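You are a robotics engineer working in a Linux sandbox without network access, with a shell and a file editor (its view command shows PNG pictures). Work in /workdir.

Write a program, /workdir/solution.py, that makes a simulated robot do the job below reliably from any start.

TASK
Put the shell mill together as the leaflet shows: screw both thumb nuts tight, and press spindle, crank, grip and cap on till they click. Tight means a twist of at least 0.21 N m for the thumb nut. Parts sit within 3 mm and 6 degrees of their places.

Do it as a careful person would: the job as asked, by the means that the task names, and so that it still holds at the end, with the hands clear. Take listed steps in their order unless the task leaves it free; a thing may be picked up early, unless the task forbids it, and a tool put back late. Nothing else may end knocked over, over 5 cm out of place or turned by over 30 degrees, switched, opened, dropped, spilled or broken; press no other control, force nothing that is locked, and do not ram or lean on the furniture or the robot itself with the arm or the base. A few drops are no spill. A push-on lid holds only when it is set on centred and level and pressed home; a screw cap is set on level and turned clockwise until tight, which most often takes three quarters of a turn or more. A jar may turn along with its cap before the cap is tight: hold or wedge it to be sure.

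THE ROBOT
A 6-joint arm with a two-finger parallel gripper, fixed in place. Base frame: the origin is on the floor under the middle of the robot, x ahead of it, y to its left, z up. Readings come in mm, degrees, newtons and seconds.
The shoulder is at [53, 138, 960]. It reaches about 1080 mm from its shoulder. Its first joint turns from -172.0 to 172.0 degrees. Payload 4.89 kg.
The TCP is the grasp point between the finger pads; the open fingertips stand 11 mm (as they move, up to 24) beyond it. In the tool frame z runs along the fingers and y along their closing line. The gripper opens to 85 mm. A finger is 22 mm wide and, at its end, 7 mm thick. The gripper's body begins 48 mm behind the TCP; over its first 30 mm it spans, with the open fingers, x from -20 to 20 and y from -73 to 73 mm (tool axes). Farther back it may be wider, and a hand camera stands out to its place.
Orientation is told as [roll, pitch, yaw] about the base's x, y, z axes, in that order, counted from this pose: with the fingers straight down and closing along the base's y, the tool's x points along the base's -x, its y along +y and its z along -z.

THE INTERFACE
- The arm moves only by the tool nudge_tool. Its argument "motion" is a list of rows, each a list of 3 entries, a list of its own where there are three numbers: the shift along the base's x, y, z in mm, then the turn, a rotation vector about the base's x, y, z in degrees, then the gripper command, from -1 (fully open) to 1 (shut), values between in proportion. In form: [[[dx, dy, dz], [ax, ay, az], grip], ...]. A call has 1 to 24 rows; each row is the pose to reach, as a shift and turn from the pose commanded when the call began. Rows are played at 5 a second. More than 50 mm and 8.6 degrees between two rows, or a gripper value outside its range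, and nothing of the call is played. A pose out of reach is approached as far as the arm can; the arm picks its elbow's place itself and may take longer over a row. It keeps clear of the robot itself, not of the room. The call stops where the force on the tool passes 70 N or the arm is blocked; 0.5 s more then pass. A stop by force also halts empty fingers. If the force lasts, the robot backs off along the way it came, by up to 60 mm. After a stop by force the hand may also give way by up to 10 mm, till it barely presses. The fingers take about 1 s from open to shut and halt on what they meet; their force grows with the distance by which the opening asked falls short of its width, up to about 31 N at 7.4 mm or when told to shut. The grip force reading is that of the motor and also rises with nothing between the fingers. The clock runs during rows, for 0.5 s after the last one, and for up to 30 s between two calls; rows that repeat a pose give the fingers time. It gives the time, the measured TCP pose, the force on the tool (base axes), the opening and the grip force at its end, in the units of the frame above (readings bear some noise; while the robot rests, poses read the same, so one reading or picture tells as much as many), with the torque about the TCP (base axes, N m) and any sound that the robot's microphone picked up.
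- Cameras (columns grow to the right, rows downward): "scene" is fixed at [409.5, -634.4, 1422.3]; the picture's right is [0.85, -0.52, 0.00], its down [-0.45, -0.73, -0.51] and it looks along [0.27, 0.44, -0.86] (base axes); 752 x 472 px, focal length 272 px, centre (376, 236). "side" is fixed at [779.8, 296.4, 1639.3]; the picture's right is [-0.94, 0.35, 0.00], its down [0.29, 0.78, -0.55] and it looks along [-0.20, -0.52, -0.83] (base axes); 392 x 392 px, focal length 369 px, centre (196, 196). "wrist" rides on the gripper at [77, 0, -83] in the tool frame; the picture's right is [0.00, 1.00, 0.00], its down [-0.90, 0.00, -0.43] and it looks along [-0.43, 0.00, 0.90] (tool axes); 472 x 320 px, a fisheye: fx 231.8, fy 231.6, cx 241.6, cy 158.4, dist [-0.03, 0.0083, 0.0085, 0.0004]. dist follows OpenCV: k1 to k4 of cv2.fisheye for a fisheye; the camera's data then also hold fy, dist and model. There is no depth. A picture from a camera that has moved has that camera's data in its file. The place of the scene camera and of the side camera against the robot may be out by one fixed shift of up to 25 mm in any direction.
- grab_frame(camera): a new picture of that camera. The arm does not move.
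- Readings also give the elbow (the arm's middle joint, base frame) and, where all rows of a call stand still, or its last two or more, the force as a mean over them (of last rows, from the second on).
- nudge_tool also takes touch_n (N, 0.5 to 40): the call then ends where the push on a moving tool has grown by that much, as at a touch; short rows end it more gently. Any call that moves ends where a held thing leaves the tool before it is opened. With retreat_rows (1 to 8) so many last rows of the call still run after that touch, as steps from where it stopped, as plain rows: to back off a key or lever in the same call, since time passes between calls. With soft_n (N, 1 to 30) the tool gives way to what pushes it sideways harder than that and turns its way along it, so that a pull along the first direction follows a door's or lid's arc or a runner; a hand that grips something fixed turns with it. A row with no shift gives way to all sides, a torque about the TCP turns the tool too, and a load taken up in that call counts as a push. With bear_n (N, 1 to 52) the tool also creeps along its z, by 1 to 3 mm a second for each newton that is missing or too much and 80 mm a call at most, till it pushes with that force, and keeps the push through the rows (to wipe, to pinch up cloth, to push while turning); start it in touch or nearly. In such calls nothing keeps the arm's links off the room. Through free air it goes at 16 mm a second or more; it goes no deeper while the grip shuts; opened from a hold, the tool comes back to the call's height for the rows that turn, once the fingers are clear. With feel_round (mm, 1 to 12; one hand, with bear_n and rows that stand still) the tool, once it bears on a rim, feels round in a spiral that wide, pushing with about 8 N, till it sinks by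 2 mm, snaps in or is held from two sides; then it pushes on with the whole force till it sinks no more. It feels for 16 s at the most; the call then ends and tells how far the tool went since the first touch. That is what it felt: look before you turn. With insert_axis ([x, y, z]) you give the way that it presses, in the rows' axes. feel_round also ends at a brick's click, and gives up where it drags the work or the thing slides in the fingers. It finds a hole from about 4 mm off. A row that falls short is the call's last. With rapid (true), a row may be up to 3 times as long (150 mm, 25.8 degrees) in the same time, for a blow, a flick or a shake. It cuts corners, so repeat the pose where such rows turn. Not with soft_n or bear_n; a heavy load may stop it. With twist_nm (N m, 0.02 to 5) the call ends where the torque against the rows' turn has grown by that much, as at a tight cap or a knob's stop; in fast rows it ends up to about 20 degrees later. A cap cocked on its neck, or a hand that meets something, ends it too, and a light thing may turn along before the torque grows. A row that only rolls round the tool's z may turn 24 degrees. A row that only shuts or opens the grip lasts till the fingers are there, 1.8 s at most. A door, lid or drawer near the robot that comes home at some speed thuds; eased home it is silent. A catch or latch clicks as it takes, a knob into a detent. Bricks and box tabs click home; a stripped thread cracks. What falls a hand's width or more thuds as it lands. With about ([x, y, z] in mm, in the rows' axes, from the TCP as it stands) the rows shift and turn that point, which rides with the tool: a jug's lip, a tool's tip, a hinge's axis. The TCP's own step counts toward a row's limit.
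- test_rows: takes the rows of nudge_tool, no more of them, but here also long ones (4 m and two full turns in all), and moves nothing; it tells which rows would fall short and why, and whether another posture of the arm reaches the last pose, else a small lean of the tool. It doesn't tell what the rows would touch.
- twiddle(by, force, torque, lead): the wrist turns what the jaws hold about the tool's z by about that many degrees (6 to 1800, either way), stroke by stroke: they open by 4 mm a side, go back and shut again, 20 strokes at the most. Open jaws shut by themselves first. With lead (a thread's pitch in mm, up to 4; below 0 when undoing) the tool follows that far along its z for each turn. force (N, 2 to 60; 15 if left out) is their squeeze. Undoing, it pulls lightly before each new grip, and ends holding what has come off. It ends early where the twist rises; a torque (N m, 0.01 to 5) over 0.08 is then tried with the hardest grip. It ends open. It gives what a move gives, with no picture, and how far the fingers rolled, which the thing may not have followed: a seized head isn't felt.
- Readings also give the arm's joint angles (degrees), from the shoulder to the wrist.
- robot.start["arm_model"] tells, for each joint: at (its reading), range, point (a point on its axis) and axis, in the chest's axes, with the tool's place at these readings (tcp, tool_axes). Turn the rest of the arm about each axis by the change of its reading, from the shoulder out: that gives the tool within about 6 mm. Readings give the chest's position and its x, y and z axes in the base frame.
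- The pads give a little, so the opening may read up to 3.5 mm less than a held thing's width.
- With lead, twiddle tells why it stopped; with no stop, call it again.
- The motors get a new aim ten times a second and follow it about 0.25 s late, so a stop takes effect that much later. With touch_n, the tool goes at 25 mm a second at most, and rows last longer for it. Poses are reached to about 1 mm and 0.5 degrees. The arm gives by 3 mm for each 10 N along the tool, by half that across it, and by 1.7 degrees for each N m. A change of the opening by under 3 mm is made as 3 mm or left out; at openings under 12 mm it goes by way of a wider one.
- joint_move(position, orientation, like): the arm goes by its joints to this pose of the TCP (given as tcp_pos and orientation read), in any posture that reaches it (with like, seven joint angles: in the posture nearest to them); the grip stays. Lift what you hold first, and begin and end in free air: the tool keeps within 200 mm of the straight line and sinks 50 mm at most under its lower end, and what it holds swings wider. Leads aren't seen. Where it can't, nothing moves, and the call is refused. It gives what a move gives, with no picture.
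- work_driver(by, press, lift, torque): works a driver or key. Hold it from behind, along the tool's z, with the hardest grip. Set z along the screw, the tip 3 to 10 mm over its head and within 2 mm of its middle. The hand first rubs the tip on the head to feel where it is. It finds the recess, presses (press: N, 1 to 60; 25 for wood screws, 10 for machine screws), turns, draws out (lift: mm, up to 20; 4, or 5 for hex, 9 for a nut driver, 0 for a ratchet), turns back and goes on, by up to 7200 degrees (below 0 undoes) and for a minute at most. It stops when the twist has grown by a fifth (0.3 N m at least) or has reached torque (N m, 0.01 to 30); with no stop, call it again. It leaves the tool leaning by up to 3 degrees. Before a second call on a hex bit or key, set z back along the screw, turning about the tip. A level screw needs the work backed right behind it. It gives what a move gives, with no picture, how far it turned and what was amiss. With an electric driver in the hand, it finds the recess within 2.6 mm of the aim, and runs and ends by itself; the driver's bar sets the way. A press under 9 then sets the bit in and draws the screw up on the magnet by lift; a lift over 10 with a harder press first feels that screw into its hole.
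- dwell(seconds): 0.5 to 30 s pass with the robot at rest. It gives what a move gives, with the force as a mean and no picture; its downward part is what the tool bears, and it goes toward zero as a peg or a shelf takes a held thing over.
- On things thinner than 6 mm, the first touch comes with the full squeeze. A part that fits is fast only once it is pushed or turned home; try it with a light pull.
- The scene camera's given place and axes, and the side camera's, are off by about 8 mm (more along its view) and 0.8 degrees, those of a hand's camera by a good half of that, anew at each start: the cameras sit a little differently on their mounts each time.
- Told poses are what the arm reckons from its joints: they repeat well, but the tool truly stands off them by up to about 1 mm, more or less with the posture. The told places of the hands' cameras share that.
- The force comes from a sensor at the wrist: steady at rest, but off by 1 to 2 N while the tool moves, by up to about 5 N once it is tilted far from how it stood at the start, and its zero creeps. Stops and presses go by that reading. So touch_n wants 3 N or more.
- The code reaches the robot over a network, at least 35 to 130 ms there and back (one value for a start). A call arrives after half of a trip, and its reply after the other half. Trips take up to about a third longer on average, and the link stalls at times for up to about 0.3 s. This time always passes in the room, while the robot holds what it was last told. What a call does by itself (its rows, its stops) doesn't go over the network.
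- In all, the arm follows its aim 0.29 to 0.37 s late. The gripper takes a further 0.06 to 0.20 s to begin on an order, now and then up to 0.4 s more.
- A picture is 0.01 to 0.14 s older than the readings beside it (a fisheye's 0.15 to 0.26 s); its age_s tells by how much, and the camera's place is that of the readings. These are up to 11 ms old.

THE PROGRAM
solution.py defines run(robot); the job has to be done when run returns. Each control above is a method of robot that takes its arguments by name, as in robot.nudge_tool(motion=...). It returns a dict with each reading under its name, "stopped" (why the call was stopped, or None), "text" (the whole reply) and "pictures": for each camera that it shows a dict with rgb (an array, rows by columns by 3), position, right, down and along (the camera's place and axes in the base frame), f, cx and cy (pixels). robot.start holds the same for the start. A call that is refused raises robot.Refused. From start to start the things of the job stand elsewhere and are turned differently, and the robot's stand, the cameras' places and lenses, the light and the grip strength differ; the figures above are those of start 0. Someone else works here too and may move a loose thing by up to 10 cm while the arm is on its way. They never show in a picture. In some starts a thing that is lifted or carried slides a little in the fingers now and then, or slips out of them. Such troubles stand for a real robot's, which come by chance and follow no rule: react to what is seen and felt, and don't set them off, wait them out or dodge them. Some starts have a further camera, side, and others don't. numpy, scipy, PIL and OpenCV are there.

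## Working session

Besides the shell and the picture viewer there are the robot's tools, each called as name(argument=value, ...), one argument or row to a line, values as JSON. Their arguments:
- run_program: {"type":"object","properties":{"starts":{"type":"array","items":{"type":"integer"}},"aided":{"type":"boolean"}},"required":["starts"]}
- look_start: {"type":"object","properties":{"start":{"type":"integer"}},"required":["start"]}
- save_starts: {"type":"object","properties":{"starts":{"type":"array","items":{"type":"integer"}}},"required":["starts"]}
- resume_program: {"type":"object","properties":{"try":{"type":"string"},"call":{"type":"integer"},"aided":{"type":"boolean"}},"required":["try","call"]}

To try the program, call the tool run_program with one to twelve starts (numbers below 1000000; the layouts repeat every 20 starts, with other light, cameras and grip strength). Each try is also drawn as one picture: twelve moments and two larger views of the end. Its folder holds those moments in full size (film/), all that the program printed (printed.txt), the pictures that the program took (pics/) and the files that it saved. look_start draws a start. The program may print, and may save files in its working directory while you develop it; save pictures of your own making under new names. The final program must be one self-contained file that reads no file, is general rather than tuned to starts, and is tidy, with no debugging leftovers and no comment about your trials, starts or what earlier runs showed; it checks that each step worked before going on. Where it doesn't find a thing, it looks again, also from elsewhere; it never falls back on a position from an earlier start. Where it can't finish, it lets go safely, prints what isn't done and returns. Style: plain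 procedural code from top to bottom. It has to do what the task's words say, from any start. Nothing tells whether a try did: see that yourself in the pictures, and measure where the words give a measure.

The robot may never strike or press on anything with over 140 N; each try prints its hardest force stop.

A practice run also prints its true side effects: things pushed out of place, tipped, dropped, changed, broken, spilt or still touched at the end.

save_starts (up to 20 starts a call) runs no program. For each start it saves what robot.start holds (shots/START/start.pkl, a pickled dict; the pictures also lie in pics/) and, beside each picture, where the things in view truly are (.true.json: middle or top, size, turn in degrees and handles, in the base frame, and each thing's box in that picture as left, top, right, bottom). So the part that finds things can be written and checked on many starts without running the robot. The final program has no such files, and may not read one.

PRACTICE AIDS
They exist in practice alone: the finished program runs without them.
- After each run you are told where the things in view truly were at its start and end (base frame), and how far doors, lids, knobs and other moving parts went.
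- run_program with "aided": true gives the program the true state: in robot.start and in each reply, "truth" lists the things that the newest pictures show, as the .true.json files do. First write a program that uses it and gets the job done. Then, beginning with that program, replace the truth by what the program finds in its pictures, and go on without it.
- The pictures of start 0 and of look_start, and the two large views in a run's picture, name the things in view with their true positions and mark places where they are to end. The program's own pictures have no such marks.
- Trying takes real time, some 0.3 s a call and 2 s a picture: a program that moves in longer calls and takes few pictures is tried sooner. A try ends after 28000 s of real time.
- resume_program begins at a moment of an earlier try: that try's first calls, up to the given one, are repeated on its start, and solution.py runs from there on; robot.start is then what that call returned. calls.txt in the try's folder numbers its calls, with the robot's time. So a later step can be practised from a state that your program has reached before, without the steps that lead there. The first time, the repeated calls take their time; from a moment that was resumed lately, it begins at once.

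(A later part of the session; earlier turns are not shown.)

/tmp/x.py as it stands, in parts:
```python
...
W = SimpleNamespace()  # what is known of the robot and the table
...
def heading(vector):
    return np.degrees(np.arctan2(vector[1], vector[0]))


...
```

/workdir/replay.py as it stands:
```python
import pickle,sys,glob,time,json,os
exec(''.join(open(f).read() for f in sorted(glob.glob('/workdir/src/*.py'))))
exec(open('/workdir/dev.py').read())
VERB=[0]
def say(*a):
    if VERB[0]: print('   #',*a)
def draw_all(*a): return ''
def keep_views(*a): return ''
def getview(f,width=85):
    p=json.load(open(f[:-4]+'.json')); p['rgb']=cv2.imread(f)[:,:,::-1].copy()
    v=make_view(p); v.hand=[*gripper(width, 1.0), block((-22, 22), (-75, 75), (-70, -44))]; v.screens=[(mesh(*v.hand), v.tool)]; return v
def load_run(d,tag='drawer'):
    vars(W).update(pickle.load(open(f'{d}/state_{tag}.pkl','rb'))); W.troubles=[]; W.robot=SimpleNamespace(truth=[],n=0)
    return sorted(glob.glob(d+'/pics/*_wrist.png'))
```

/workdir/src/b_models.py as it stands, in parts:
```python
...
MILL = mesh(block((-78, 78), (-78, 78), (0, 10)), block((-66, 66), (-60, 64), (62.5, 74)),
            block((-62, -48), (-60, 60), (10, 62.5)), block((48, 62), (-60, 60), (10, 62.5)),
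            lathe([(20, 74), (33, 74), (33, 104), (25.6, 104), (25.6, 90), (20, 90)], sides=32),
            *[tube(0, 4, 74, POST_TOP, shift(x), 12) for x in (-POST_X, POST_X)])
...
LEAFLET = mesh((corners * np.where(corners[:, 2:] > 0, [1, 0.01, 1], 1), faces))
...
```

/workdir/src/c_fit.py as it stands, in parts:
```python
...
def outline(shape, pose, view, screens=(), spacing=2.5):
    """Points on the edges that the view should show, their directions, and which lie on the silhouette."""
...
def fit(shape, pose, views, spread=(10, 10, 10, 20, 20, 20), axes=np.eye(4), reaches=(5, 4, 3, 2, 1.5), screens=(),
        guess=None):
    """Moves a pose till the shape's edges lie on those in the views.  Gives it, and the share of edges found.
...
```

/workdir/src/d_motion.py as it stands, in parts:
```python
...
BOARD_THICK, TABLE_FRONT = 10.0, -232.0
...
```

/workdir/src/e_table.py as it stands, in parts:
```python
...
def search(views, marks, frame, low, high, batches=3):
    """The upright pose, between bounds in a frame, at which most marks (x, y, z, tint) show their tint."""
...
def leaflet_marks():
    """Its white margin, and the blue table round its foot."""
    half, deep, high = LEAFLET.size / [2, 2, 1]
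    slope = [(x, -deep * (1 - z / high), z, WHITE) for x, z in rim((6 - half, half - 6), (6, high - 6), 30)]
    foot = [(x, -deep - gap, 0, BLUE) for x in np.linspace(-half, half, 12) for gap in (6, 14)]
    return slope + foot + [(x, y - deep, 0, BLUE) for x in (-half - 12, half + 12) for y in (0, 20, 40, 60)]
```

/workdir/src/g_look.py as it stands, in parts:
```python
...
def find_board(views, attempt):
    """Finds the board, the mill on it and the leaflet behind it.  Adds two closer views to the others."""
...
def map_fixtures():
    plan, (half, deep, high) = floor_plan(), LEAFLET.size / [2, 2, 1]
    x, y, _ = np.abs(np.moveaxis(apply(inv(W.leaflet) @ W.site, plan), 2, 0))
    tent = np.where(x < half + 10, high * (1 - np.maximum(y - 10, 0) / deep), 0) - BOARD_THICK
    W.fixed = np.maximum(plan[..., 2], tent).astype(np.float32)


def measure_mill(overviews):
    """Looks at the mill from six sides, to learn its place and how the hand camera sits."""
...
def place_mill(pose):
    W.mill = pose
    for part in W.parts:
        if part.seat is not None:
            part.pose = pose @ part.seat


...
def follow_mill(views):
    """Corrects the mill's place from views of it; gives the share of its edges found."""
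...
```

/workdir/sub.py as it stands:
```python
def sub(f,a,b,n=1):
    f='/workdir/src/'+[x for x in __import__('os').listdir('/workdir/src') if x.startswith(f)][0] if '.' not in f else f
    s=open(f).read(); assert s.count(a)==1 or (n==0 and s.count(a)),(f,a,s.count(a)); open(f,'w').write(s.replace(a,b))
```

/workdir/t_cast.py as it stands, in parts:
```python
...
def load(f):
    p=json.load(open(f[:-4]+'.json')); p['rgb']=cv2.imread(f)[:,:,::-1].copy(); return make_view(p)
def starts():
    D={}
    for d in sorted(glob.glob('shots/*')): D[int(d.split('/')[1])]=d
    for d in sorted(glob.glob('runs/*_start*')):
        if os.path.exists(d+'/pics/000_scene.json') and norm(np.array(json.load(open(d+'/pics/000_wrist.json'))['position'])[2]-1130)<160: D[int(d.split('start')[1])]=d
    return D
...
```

View /workdir/v/a.png

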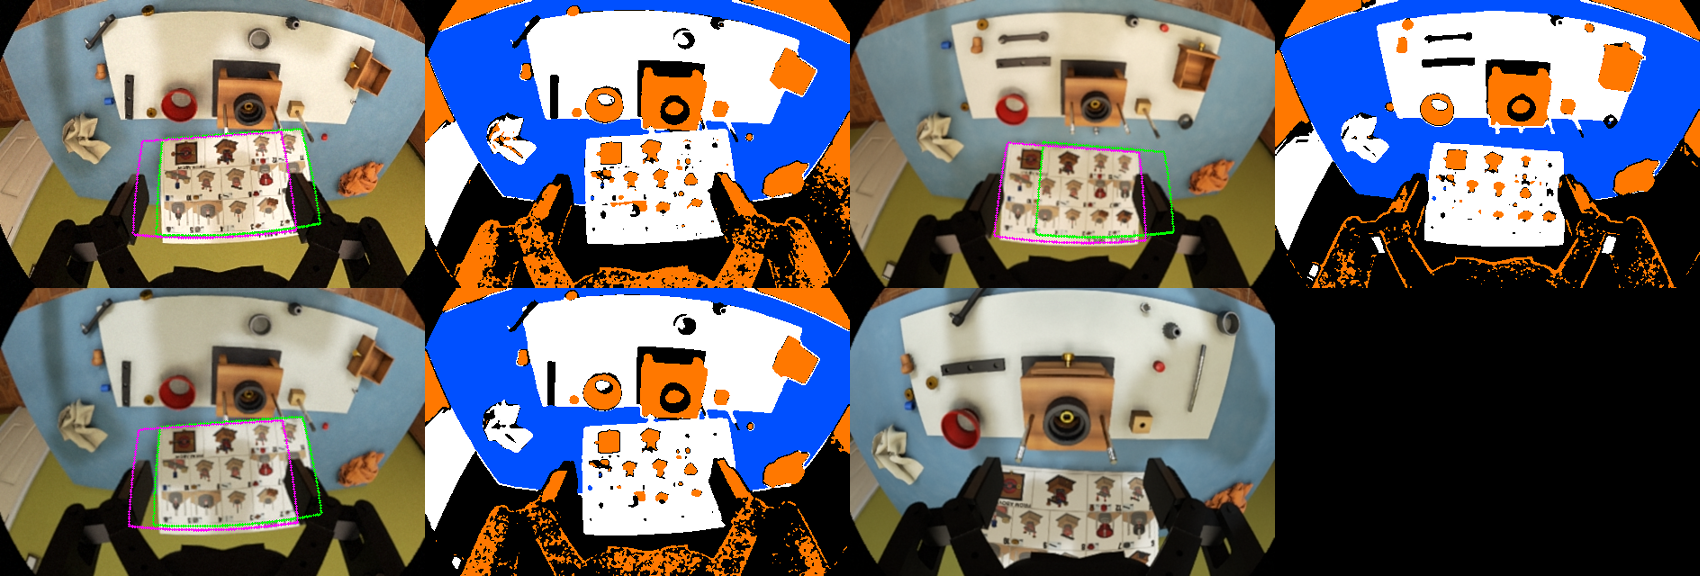

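```bash
cd /workdir && cat > /tmp/e.py <<'EOF'
from sub import sub
sub('i_', """    if follow_mill([view]) < 0.3:
""", """    in_sight = len(outline(MILL, W.mill, view)[0]) > 100
    if in_sight and follow_mill([view]) < 0.3:
""")
sub('g_', """    leaflet = search(near, leaflet_marks(), W.site, (-250, 170, -BOARD_THICK, -30), (250, 450, -BOARD_THICK, 30), 8)
    W.leaflet, _ = fit(LEAFLET, leaflet, near, (15, 15, 0.01, 0.01, 0.01, 5), reaches=(8, 6, 4, 3, 2))
    map_fixtures()
""", """    map_fixtures(near)
""")
sub('g_', """def map_fixtures():
""", '''def map_fixtures(views):
    """Finds the leaflet, and maps the heights of that, the board and the table."""
    leaflet = search(views, leaflet_marks(), W.site, (-250, 170, -BOARD_THICK, -30), (250, 450, -BOARD_THICK, 30), 20)
    W.leaflet, _ = fit(LEAFLET, leaflet, views, (15, 15, 0.01, 0.01, 0.01, 5), reaches=(8, 6, 4, 3, 2))
''')
sub('g_', """    place_mill(W.mill)
    map_fixtures()
""", """    place_mill(W.mill)
    map_fixtures(overviews + views)
""")
EOF
PYTHONPATH=. python3 /tmp/e.py; cat > t_cast3.py <<'EOF'
# find_board and measure_mill offline on the runs' own views
exec(open('t_cast.py').read().split("if __name__")[0])
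half=int(sys.argv[1]); out=[]
def say(*a): pass
L={}
for f in glob.glob('shots/*/pics/*.true.json'):
    j=json.load(open(f)); j=j['things'] if isinstance(j,dict) else j
    for t in j:
        if 'leaflet' in t['name']: L[int(f.split('/')[1])%20]=t
def err():
    t=L[s%20]; e=(W.leaflet[:3,3]-t['centre'])@W.leaflet[:3,:3]; return [e[0],e[1],heading(W.leaflet[:3,0])-t['yaw']]
for n,(s,d) in enumerate(starts().items()):
    if n%2!=half or not d.startswith('runs/0') or d<'runs/025' or s==132: continue
    q=sorted(glob.glob(d+'/pics/*_wrist.png'))[1:9]
    def look(*a): return load(q.pop(0))
    W.clicks=0; vs=[load(f'{d}/pics/000_{c}.png') for c in ('scene','wrist')]
    try: find_board(vs,0); a=err(); measure_mill(vs[-2:])
    except Trouble as t: print(s,t,flush=True); continue
    out.append([s,*a,*err()])
    if np.abs(out[-1][1:]).max()>22: print(np.round(out[-1],1),flush=True)
print(len(out),np.abs(out)[:,1:].max(0).round(1),np.mean(out,0)[1:].round(1),np.std(out,0)[1:].round(1))
EOF
export OMP_NUM_THREADS=1 OPENBLAS_NUM_THREADS=1; time (python3 t_cast3.py 0 & python3 t_cast3.py 1; wait)
```

```text
Traceback (most recent call last):
  File "/workdir/t_cast3.py", line 17, in <module>
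    try: find_board(vs,0); a=err(); measure_mill(vs[-2:])
                                    ~~~~~~~~~~~~^^^^^^^^^
  File "<string>", line 1187, in measure_mill
AttributeError: 'types.SimpleNamespace' object has no attribute 'bias'
Traceback (most recent call last):
  File "/workdir/t_cast3.py", line 17, in <module>
    try: find_board(vs,0); a=err(); measure_mill(vs[-2:])
                                    ~~~~~~~~~~~~^^^^^^^^^
  File "<string>", line 1187, in measure_mill
AttributeError: 'types.SimpleNamespace' object has no attribute 'bias'

real	0m5.708s
user	0m10.619s
sys	0m0.407s
```

```bash
cd /workdir; ls; cat t_cast3.py; wc -l src/*
```

```text
__pycache__
ba.py
base.py
body.py
both.sh
build.sh
cal0.npy
cam.py
collect.py
core0.py
core1.py
d000_fallen_hopper.jpg
data.py
dev.py
dims.py
dims2.py
dims3.py
dims_1.py
exp1.py
exp2.py
exp_drag.py
exp_drop.py
exp_nut.py
exp_push.py
exp_spindle.py
final.py
final_033.py
final_035.py
leaf.py
lg.sh
main_dev.py
mont.py
pics
rep.sh
replay.py
runs
shots
solution.py
src
src_bak_034
start0
sub.py
t_129.py
t_129b.py
t_board.py
t_cal.py
t_cast.py
t_cast2.py
t_cast3.py
t_chroma.py
t_close.py
t_col.py
t_deck.py
t_dims.py
t_drag.py
t_dry.py
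t_edge.py
t_end.py
t_end2.py
t_end3.py
t_fall.py
t_fallstats.py
t_find.py
t_hem.py
t_hem2.py
t_hue.py
t_leaf.py
t_nut.py
t_prep.py
t_rod.py
t_rod2.py
t_room.py
t_show.py
t_show2.py
t_site.py
t_slides.py
t_slips.py
t_sp.py
t_sp2.py
t_sp3.py
t_syn.py
t_takes.py
t_top.py
t_truth.py
t_x.py
tools_truth.py
two.sh
v
# find_board and measure_mill offline on the runs' own views
exec(open('t_cast.py').read().split("if __name__")[0])
half=int(sys.argv[1]); out=[]
def say(*a): pass
L={}
for f in glob.glob('shots/*/pics/*.true.json'):
    j=json.load(open(f)); j=j['things'] if isinstance(j,dict) else j
    for t in j:
        if 'leaflet' in t['name']: L[int(f.split('/')[1])%20]=t
def err():
    t=L[s%20]; e=(W.leaflet[:3,3]-t['centre'])@W.leaflet[:3,:3]; return [e[0],e[1],heading(W.leaflet[:3,0])-t['yaw']]
for n,(s,d) in enumerate(starts().items()):
    if n%2!=half or not d.startswith('runs/0') or d<'runs/025' or s==132: continue
    q=sorted(glob.glob(d+'/pics/*_wrist.png'))[1:9]
    def look(*a): return load(q.pop(0))
    W.clicks=0; vs=[load(f'{d}/pics/000_{c}.png') for c in ('scene','wrist')]
    try: find_board(vs,0); a=err(); measure_mill(vs[-2:])
    except Trouble as t: print(s,t,flush=True); continue
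    out.append([s,*a,*err()])
    if np.abs(out[-1][1:]).max()>22: print(np.round(out[-1],1),flush=True)
print(len(out),np.abs(out)[:,1:].max(0).round(1),np.mean(out,0)[1:].round(1),np.std(out,0)[1:].round(1))
   82 src/a_geom.py
  125 src/b_models.py
  173 src/c_fit.py
  243 src/d_motion.py
   72 src/e_table.py
   55 src/e_tparts.py
  228 src/e_uparts.py
  165 src/f_grasp.py
  219 src/g_look.py
  224 src/h_handle.py
  243 src/i_build.py
   65 src/j_run.py
 1894 total
```

```bash
cd /workdir; sed -i 's/    W.clicks=0; vs=/    W.clicks=0; W.bias=np.zeros(3); vs=/' t_cast3.py; export OMP_NUM_THREADS=1; (timeout 560 python3 t_cast3.py 0 > c3_0.txt 2>&1 & timeout 560 python3 t_cast3.py 1 > c3_1.txt 2>&1; wait); cat c3_0.txt c3_1.txt
```

```text
Traceback (most recent call last):
  File "/workdir/t_cast3.py", line 17, in <module>
    try: find_board(vs,0); a=err(); measure_mill(vs[-2:])
                             ~~~^^
  File "/workdir/t_cast3.py", line 11, in err
    t=L[s%20]; e=(W.leaflet[:3,3]-t['centre'])@W.leaflet[:3,:3]; return [e[0],e[1],heading(W.leaflet[:3,0])-t['yaw']]
      ~^^^^^^
KeyError: 18
Traceback (most recent call last):
  File "/workdir/t_cast3.py", line 17, in <module>
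    try: find_board(vs,0); a=err(); measure_mill(vs[-2:])
                             ~~~^^
  File "/workdir/t_cast3.py", line 11, in err
    t=L[s%20]; e=(W.leaflet[:3,3]-t['centre'])@W.leaflet[:3,:3]; return [e[0],e[1],heading(W.leaflet[:3,0])-t['yaw']]
      ~^^^^^^
KeyError: 17
```

```bash
cd /workdir; cat src/a_geom.py src/b_models.py src/c_fit.py
```

```text
"""Puts the shell mill together: finds each part with the hand camera, fits its shape, and sets it in its place.

Lengths are in mm and angles in degrees.  A pose is a 4 x 4 matrix.  The mill's frame has its origin under the
middle of the mill, x to the right, y to the back and z up.  A part's frame stands as the part does in the mill.
"""
from collections import Counter
from itertools import product
from types import SimpleNamespace

import cv2
import numpy as np
from numpy.linalg import inv, norm
from scipy.ndimage import maximum_filter1d, median_filter
from scipy.spatial.distance import cdist
from scipy.spatial.transform import Rotation

W = SimpleNamespace()  # what is known of the robot and the table


class Trouble(Exception):
    """A step did not work."""


class Lost(Trouble):
    """A thing is not where it was thought to be."""


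# ---------------------------------------------------------------- poses

DOWN = np.diag([-1.0, 1.0, -1.0, 1.0])
UP = np.array([0.0, 0.0, 1.0])


def shift(x=0.0, y=0.0, z=0.0):
    pose = np.eye(4)
    pose[:3, 3] = x, y, z
    return pose


def turn(x=0.0, y=0.0, z=0.0):
    pose = np.eye(4)
    pose[:3, :3] = cv2.Rodrigues(np.radians([float(x), float(y), float(z)]))[0]
    return pose


def apply(pose, points):
    return np.asarray(points, float) @ pose[:3, :3].T + pose[:3, 3]


def unit(vectors):
    return vectors / (norm(vectors, axis=-1, keepdims=True) + 1e-12)


def rotvec(pose):
    return Rotation.from_matrix(pose[..., :3, :3]).as_rotvec(degrees=True)


def about(point, motion):
    """The motion, made round a point."""
    return shift(*point) @ motion @ shift(*-np.asarray(point, float))


def tilt(pose):
    return np.degrees(np.arccos(np.clip(pose[2, 2], -1, 1)))


def heading(vector):
    return np.degrees(np.arctan2(vector[1], vector[0]))


def hand(yaw, lean=0.0):
    """The fingers down, the hand leaning towards yaw; a lean above zero raises the camera."""
    return turn(z=yaw) @ turn(y=lean) @ DOWN


def line(start, end, step, angle_step=7.0):
    """Evenly spaced poses from one pose to another."""
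    way, swing = end[:3, 3] - start[:3, 3], rotvec(end @ inv(start))
    count = int(max(1, np.ceil(norm(way) / step), np.ceil(norm(swing) / angle_step)))
    return [shift(*way * s) @ about(start[:3, 3], turn(*swing * s)) @ start for s in np.arange(1, count + 1) / count]


# ---------------------------------------------------------------- shapes

def lathe(profile, at=np.eye(4), sides=24):
    """A turned solid from its closed profile of (radius, height)."""
    angles = np.arange(sides) * 2 * np.pi / sides
    grow = 2 / (1 + np.cos(np.pi / sides))
    corners = [(grow * r * np.cos(a), grow * r * np.sin(a), z) for r, z in profile for a in angles]
    rings = [np.arange(sides) + sides * (i % len(profile)) for i in range(len(profile) + 1)]
    faces = [np.stack([a, np.roll(a, -1), np.roll(b, -1), b], 1) for a, b in zip(rings, rings[1:])]
    return apply(at, corners), np.vstack(faces)


def tube(inner, outer, low, high, at=np.eye(4), sides=24):
    return lathe([(inner, low), (outer, low), (outer, high), (inner, high)], at, sides)


def block(xs, ys, zs):
    faces = [(0, 1, 3, 2), (4, 6, 7, 5), (0, 4, 5, 1), (2, 3, 7, 6), (0, 2, 6, 4), (1, 5, 7, 3)]
    return np.array(list(product(sorted(xs), sorted(ys), sorted(zs))), float), np.array(faces)


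def mesh(*solids):
    """Joins solids, and lists each edge with its two faces."""
    firsts = np.cumsum([0] + [len(corners) for corners, _ in solids])
    corners = np.vstack([corners for corners, _ in solids])
    faces = np.vstack([faces + first for (_, faces), first in zip(solids, firsts)])
    normals = np.cross(corners[faces[:, 2]] - corners[faces[:, 0]], corners[faces[:, 3]] - corners[faces[:, 1]])
    real = norm(normals, axis=1) > 1e-6
    faces, normals = faces[real], unit(normals[real])
    sides = {}
    for number, face in enumerate(faces):
        for ends in zip(face, np.roll(face, 1)):
            sides.setdefault(tuple(sorted(ends)), []).append(number)
    edges = np.array([[*ends, *pair] for ends, pair in sides.items() if len(pair) == 2])
    low, high = corners.min(0), corners.max(0)
    return SimpleNamespace(corners=corners, faces=faces, normals=normals, edges=edges, middle=(low + high) / 2,
                           size=high - low, sharp=np.sum(normals[edges[:, 2]] * normals[edges[:, 3]], 1) < 0.6)


def skin(shape, step):
    """Points all over a shape."""
    points = []
    for a, b, c, d in shape.corners[shape.faces]:
        s = np.linspace(0, 1, int(max(norm(b - a), norm(c - d)) / step) + 2)[:, None, None]
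        t = np.linspace(0, 1, int(norm(d - a) / step) + 2)[None, :, None]
        points.append(((a + s * (b - a)) * (1 - t) + (d + s * (c - d)) * t).reshape(-1, 3))
    points = np.vstack(points)
    return points[np.unique(np.round(points / (0.7 * step)), axis=0, return_index=True)[1]]


POST_X, POST_TOP = 52.0, 178.0
MILL = mesh(block((-78, 78), (-78, 78), (0, 10)), block((-66, 66), (-60, 64), (62.5, 74)),
            block((-62, -48), (-60, 60), (10, 62.5)), block((48, 62), (-60, 60), (10, 62.5)),
            lathe([(20, 74), (33, 74), (33, 104), (25.6, 104), (25.6, 90), (20, 90)], sides=32),
            *[tube(0, 4, 74, POST_TOP, shift(x), 12) for x in (-POST_X, POST_X)])
corners, faces = block((-210, 210), (-96, 96), (0, 265))
LEAFLET = mesh((corners * np.where(corners[:, 2:] > 0, [1, 0.01, 1], 1), faces))
SHAPES = {
    'drawer': mesh(block((-53.5, 53.5), (-44, -36), (0, 50)), block((-45, 45), (-36, 64), (0, 4)),
                   block((-45, -41), (-36, 64), (0, 44)), block((41, 45), (-36, 64), (0, 44)),
                   block((-45, 45), (60, 64), (0, 44)),
                   lathe([(0, 44), (4, 44), (4, 54), (9, 54), (9, 63.5), (0, 63.5)], shift(z=27) @ turn(x=90), 12)),
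    'spindle': mesh(lathe([(0, 0), (3.3, 0), (5, 2), (5, 140), (3.3, 142), (0, 142)], sides=16)),
    'spring': mesh(tube(6.5, 8, 0, 12)),
    'cone': mesh(lathe([(5.7, 0), (15.7, 0), (15.7, 8.5), (8.4, 22.5), (8.4, 28.2), (5.7, 28.2)])),
    'ring': mesh(lathe([(17.5, 0), (22.9, 0), (22.9, 22.5), (20.4, 22.5)], sides=32)),
    'hopper': mesh(lathe([(25, 0), (28.3, 0), (28.3, 11.5), (43, 33.5), (43, 46), (40, 46), (40, 35), (25, 12)],
                         sides=40)),
    'bar': mesh(block((-66, 66), (-11, 11), (0, 10)),
                *[tube(r, r + 0.01, -0.01, 10.01, shift(x), 16) for r, x in ((5.1, -POST_X), (6.0, 0), (5.1, POST_X))]),
    'nut': mesh(lathe([(4.4, 0), (6.6, 0), (6.6, 4.4), (13.2, 4.4), (13.2, 14.5), (4.4, 14.5)])),
    'spacer': mesh(tube(6.2, 9.9, 0, 23.2)),
    'crank': mesh(tube(5.5, 12, 0, 12), block((9.7, 83.5), (-7, 7), (0.01, 9)), tube(0, 11, 0, 12, shift(92)),
                  tube(0, 3, 12, 30, shift(92), 12)),
    'cap': mesh(lathe([(5.4, 0), (10, 0), (10, 11), (9.2, 12), (9.1, 15.6), (5, 16.7), (0, 17), (0, 12), (5.4, 12)])),
    'grip': mesh(lathe([(3.5, 0), (11, 0), (11, 19.5), (14.8, 25), (14.8, 33), (12.5, 37), (7, 39.5), (0, 40),
                        (0, 19), (3.5, 19)])),
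    'holder': mesh(block((-18, 18), (-18, 18), (0, 28))),  # the block in which the spindle stands
    'mill': MILL,
}
SKINS = {kind: skin(shape, 2.5) for kind, shape in SHAPES.items()}

# The steps of the leaflet: each part, and where it ends in the mill's frame.
PLACES = {'drawer': shift(0, -24, 10), 'spindle': shift(z=64), 'spring': shift(z=77), 'cone': shift(z=89),
          'ring': shift(z=90), 'hopper': shift(z=104), 'bar': shift(z=150), 'left nut': shift(-POST_X, 0, 160),
          'right nut': shift(POST_X, 0, 160), 'spacer': shift(z=160), 'crank': shift(z=183),
          'grip': shift(92, 0, 195), 'cap': shift(z=195)}

# Heights over a part's seat: where it first meets the mill, down to which it is led, and under which it counts as on.
ENTRIES = {'spindle': (13, -1, 7), 'spring': (129, 28, 40), 'cone': (117, 0, 8), 'ring': (116, 6.5, 9),
           'hopper': (102, -2, 4), 'bar': (56, -2, 4), 'nut': (18, 5, 12.5), 'spacer': (46, -2, 5),
           'crank': (23, -1, 6), 'grip': (18, -1, 6), 'cap': (11, -1, 6)}
EITHER_WAY_UP = ('spring', 'spacer', 'bar')
SNUG, TIGHT = [0.27], [0.44, 0.37, 0.3]  # N m at which a stroke ends; the nut keeps some 0.15 less, and needs 0.21
LEAD, THREAD = 1.25, 2150  # a nut's way in one turn, and the degrees from its first touch to its seat


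def kind_of(name):
    return name.split()[-1]


def fingertip(width):
    """How far the fingertips stand beyond the TCP at this opening."""
    return 24.5 - 56 * (1 - np.sqrt(1 - (width / 114.3 - 0.087) ** 2))


def gripper(width, spare=0.0):
    """The fingers and their links in the tool's frame."""
    tip, half, solids = fingertip(width) + spare, width / 2, []
    for side in (-1, 1):
        pad = side * (half - spare), side * (half + 7 + spare)
        solids += [block((-11 - spare, 11 + spare), pad, (tip - 38, tip)),
                   block((-8, 8), (side * (half + 7), side * (half + 14)), (tip - 40, tip - 14)),
                   block((-19, 19), (side * max(half - 2, 0), side * (half + 27)), (-48, tip - 40))]
    return solids


def hand_points(width):
    """Points all over the hand and its camera, in the tool's frame."""
    span = 55 + 18 * width / 85
    body = mesh(block((-20, 20), (-span, span), (-85, -48)), tube(0, 44, -170, -80, sides=12),
                block((30, 70), (-12, 12), (-135, -100)), block((60, 108), (-24, 24), (-125, -70)))
    return np.vstack([skin(mesh(*gripper(width)), 5.0), skin(body, 16.0)])


# ---------------------------------------------------------------- fitting shapes to pictures

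CAMERA = shift(77.0, 0.0, -83.4) @ turn(y=-25.5) @ turn(z=90)  # the hand camera in the tool's frame, as told


def edge_field(image):
    """For each pixel: how plain an edge runs there (0 to 1), as a vector at twice the angle of its normal."""
    x, y = [cv2.Sobel(image, -1, *order, scale=0.125) for order in ((1, 0), (0, 1))]
    field = np.dstack([np.sum(x * x - y * y, 2), np.sum(2 * x * y, 2)])
    strength = np.sqrt(norm(field, axis=2))
    level = 0.75 * cv2.dilate(strength, np.ones((3, 3))) + 0.25 * strength
    plain = np.clip((strength - 2) / 10, 0, 1) * (strength / (level + 1e-6)) ** 2
    return (unit(field) * plain[..., None]).astype(np.float32)


def make_view(picture):
    told = np.eye(4)
    told[:3] = np.stack([picture[key] for key in ('right', 'down', 'along', 'position')], 1)
    told[:3, :3] = Rotation.from_matrix(told[:3, :3]).as_matrix()
    image = picture['rgb'].astype(np.float32)
    return SimpleNamespace(image=image, edges=edge_field(image), told=told, pose=told @ W.mount, lens=picture,
                           tool=told @ inv(CAMERA), screens=[])


def project(view, points):
    """Where points of the base frame lie in the picture."""
    local = (points - view.pose[:3, 3]) @ view.pose[:3, :3]
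    lens = view.lens
    if lens.get('model') != 'fisheye':
        return local[..., :2] / np.maximum(local[..., 2:], 1e-3) * lens['f'] + [lens['cx'], lens['cy']]
    radius = np.hypot(local[..., 0], local[..., 1]) + 1e-9
    angle = np.arctan2(radius, local[..., 2])
    bent = angle * np.polyval([*lens['dist'][::-1], 1.0], angle ** 2)
    return local[..., :2] * (bent / radius)[..., None] * [lens['f'], lens['fy']] + [lens['cx'], lens['cy']]


def in_picture(view, pixels):
    rows, columns = view.image.shape[:2]
    inside = np.all((pixels > 3) & (pixels < [columns - 4, rows - 4]), -1)
    if view.lens.get('model') == 'fisheye':
        inside &= norm(pixels - [view.lens['cx'], view.lens['cy']], axis=-1) < 235
    return inside


def facing(shape, eye):
    return np.sum(shape.normals * (eye - shape.corners[shape.faces[:, 0]]), 1) > 0


def hidden(shape, points, eye):
    """Which points the shape hides from the eye, all in the shape's frame."""
    front = facing(shape, eye)
    corners, normals, rays = shape.corners[shape.faces[front]] - eye, shape.normals[front], points - eye
    walls = np.cross(corners, np.roll(corners, -1, 1))
    within = np.ones((len(points), len(corners)), bool)
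    for side in range(4):
        within &= rays @ walls[:, side].T <= 1e-6
    share = np.sum(normals * corners[:, 0], 1) / np.minimum(rays @ normals.T, -1e-9)
    return np.any(within & (share < 1 - 1.2 / norm(rays, axis=1)[:, None]), 1)


def screened(view, points, screens=()):
    """Which points of the base frame the hand or other known things hide in this view."""
    out = np.zeros(len(points), bool)
    for shape, pose in [*view.screens, *screens]:
        back = inv(pose)
        out |= hidden(shape, apply(back, points), apply(back, view.pose[:3, 3]))
    return out


def outline(shape, pose, view, screens=(), spacing=2.5):
    """Points on the edges that the view should show, their directions, and which lie on the silhouette."""
    eye = apply(inv(pose), view.pose[:3, 3])
    front = facing(shape, eye)
    a, b = front[shape.edges[:, 2]], front[shape.edges[:, 3]]
    shown = (a != b) | (a & shape.sharp)
    starts, ends = shape.corners[shape.edges[shown, 0]], shape.corners[shape.edges[shown, 1]]
    lengths = norm(unit(ends - eye) - unit(starts - eye), axis=1) * view.lens['f'] + 1e-9
    total = np.cumsum(lengths)
    marks = np.arange(spacing / 2, total[-1], max(spacing, total[-1] / 700))
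    i = np.searchsorted(total, marks)
    points = ends[i] - (ends - starts)[i] * ((total[i] - marks) / lengths[i])[:, None]
    seen = ~hidden(shape, points, eye)
    points = apply(pose, points)
    seen &= in_picture(view, project(view, points))
    seen[seen] = ~screened(view, points[seen], screens)
    return points[seen], unit(ends - starts)[i][seen] @ pose[:3, :3].T, (a != b)[shown][i][seen]


def across_edges(view, points, directions):
    """For points on edges: their pixels, how those move with the points, and the way across each edge (x, y)."""
    pixels, *moved = project(view, points + 0.1 * np.eye(4, 3, -1)[:, None])
    slopes = (np.stack(moved, 2) - pixels[..., None]) / 0.1
    return pixels, slopes, (unit(np.einsum('nij,nj->ni', slopes, directions))[:, ::-1] * [1, -1]).T


def find_edges(view, points, directions, reach):
    """Searches across each model edge.  Gives the miss in pixels, its weight and its slope by the point's place."""
    pixels, slopes, (x, y) = across_edges(view, points, directions)
    across, along = np.stack([x, y], 1), np.stack([-y, x], 1)
    steps = np.arange(-np.ceil(reach) - 1, np.ceil(reach) + 1.1, 0.5)
    grid = pixels[:, None] + steps[:, None] * across[:, None]
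    colours = sum(cv2.remap(view.image, (grid + k * along[:, None]).astype(np.float32), None, cv2.INTER_CUBIC)
                  for k in (-1, 0, 1)) / 3
    colours = np.maximum(colours, 1.0)  # and squared, for it is light that a pixel on an edge mixes
    colours = colours ** 2 / (colours.mean((1, 2), keepdims=True) + 0.6 * colours.max((1, 2), keepdims=True))
    contrast = norm(colours[:, 2:] - colours[:, :-2], axis=2)
    left, middle, right, steps = contrast[:, :-2], contrast[:, 1:-1], contrast[:, 2:], steps[2:-2]
    merit = (middle >= left) * (middle >= right) * np.minimum(middle, 60) * np.exp(-0.5 * (steps / (0.6 * reach)) ** 2)
    best = np.arange(len(points)), merit.argmax(1)
    miss = steps[best[1]] + 0.25 * (left - right)[best] / np.minimum((left - 2 * middle + right)[best], -1e-6)
    weight = (merit[best] > 0) * np.clip((middle[best] - 4) / 16, 0, 1)
    return np.where(weight > 0, miss, 0), weight, np.einsum('ni,nij->nj', across, slopes)


def fit(shape, pose, views, spread=(10, 10, 10, 20, 20, 20), axes=np.eye(4), reaches=(5, 4, 3, 2, 1.5), screens=(),
        guess=None):
    """Moves a pose till the shape's edges lie on those in the views.  Gives it, and the share of edges found.

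    spread says how far (mm, degrees) it may well lie from the guess, along and round the given axes.
    """
    guess = pose if guess is None else guess
    frame = np.kron(np.eye(2), axes[:3, :3].T) / np.array(spread, float)[:, None]
    share = 0.0
    for reach in reaches:
        middle, rows, misses, weights = apply(pose, shape.middle), [], [], []
        for view in views:
            points, directions, _ = outline(shape, pose, view, screens)
            if len(points) > 3:
                miss, weight, slope = find_edges(view, points, directions, reach)
                rows.append(np.hstack([slope, np.radians(np.cross(points - middle, slope))]))
                misses.append(miss)
                weights.append(weight)
        if not rows:
            return pose, 0.0
        rows, misses, weights = np.vstack(rows), np.concatenate(misses), np.concatenate(weights)
        off = np.r_[middle - apply(guess, shape.middle), rotvec(pose @ inv(guess))]
        step = np.zeros(6)
        for _ in range(5):
            trusted = rows.T * weights / (1 + ((misses - rows @ step) / (reach / 3)) ** 2)
            step = np.linalg.solve(trusted @ rows + frame.T @ frame, trusted @ misses - frame.T @ frame @ off)
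        pose = shift(*step[:3]) @ about(middle, turn(*step[3:])) @ pose
        share = np.mean(np.sqrt(weights) * np.exp(-0.5 * ((misses - rows @ step) / 0.7) ** 2))
    return pose, share


def calibrate(views, reaches):
    """Fits the mill's place and the hand camera's true seat on its mount to several views at once."""
    for reach in reaches:
        rows, misses, weights = [], [], []
        for view in views:
            view.pose = view.told @ W.mount
            points, directions, _ = outline(MILL, W.mill, view)
            above = apply(inv(W.mill), points)[:, 2] > 12
            miss, weight, slope = find_edges(view, points[above], directions[above], reach)
            axes, rays = view.pose[:3, :3], points[above] - view.pose[:3, 3]
            swing = np.cross(points[above] - W.mill[:3, 3], slope)[:, 2:]
            rows.append(np.hstack([slope, np.radians(swing), -slope @ axes, -np.radians(np.cross(rays, slope)) @ axes]))
            misses.append(miss)
            weights.append(weight)
        rows, misses, weights = np.vstack(rows), np.concatenate(misses), np.concatenate(weights)
        stiffness = np.diag(1 / np.array([50, 50, 50, 20, 2, 2, 2, 0.2, 0.2, 0.2]) ** 2)
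        off = np.r_[np.zeros(4), W.mount[:3, 3], rotvec(W.mount)]
        step = np.zeros(10)
        for _ in range(6):
            trusted = rows.T * weights / (1 + ((misses - rows @ step) / (reach / 3)) ** 2)
            step = np.linalg.solve(trusted @ rows + stiffness, trusted @ misses - stiffness @ off)
        W.mill = shift(*step[:3]) @ W.mill @ turn(z=step[3])
        W.mount = W.mount @ shift(*step[4:7]) @ turn(*step[7:])
    for view in views:
        view.pose = view.told @ W.mount
    return np.mean(np.sqrt(weights) * np.exp(-0.5 * ((misses - rows @ step) / 0.7) ** 2))
```

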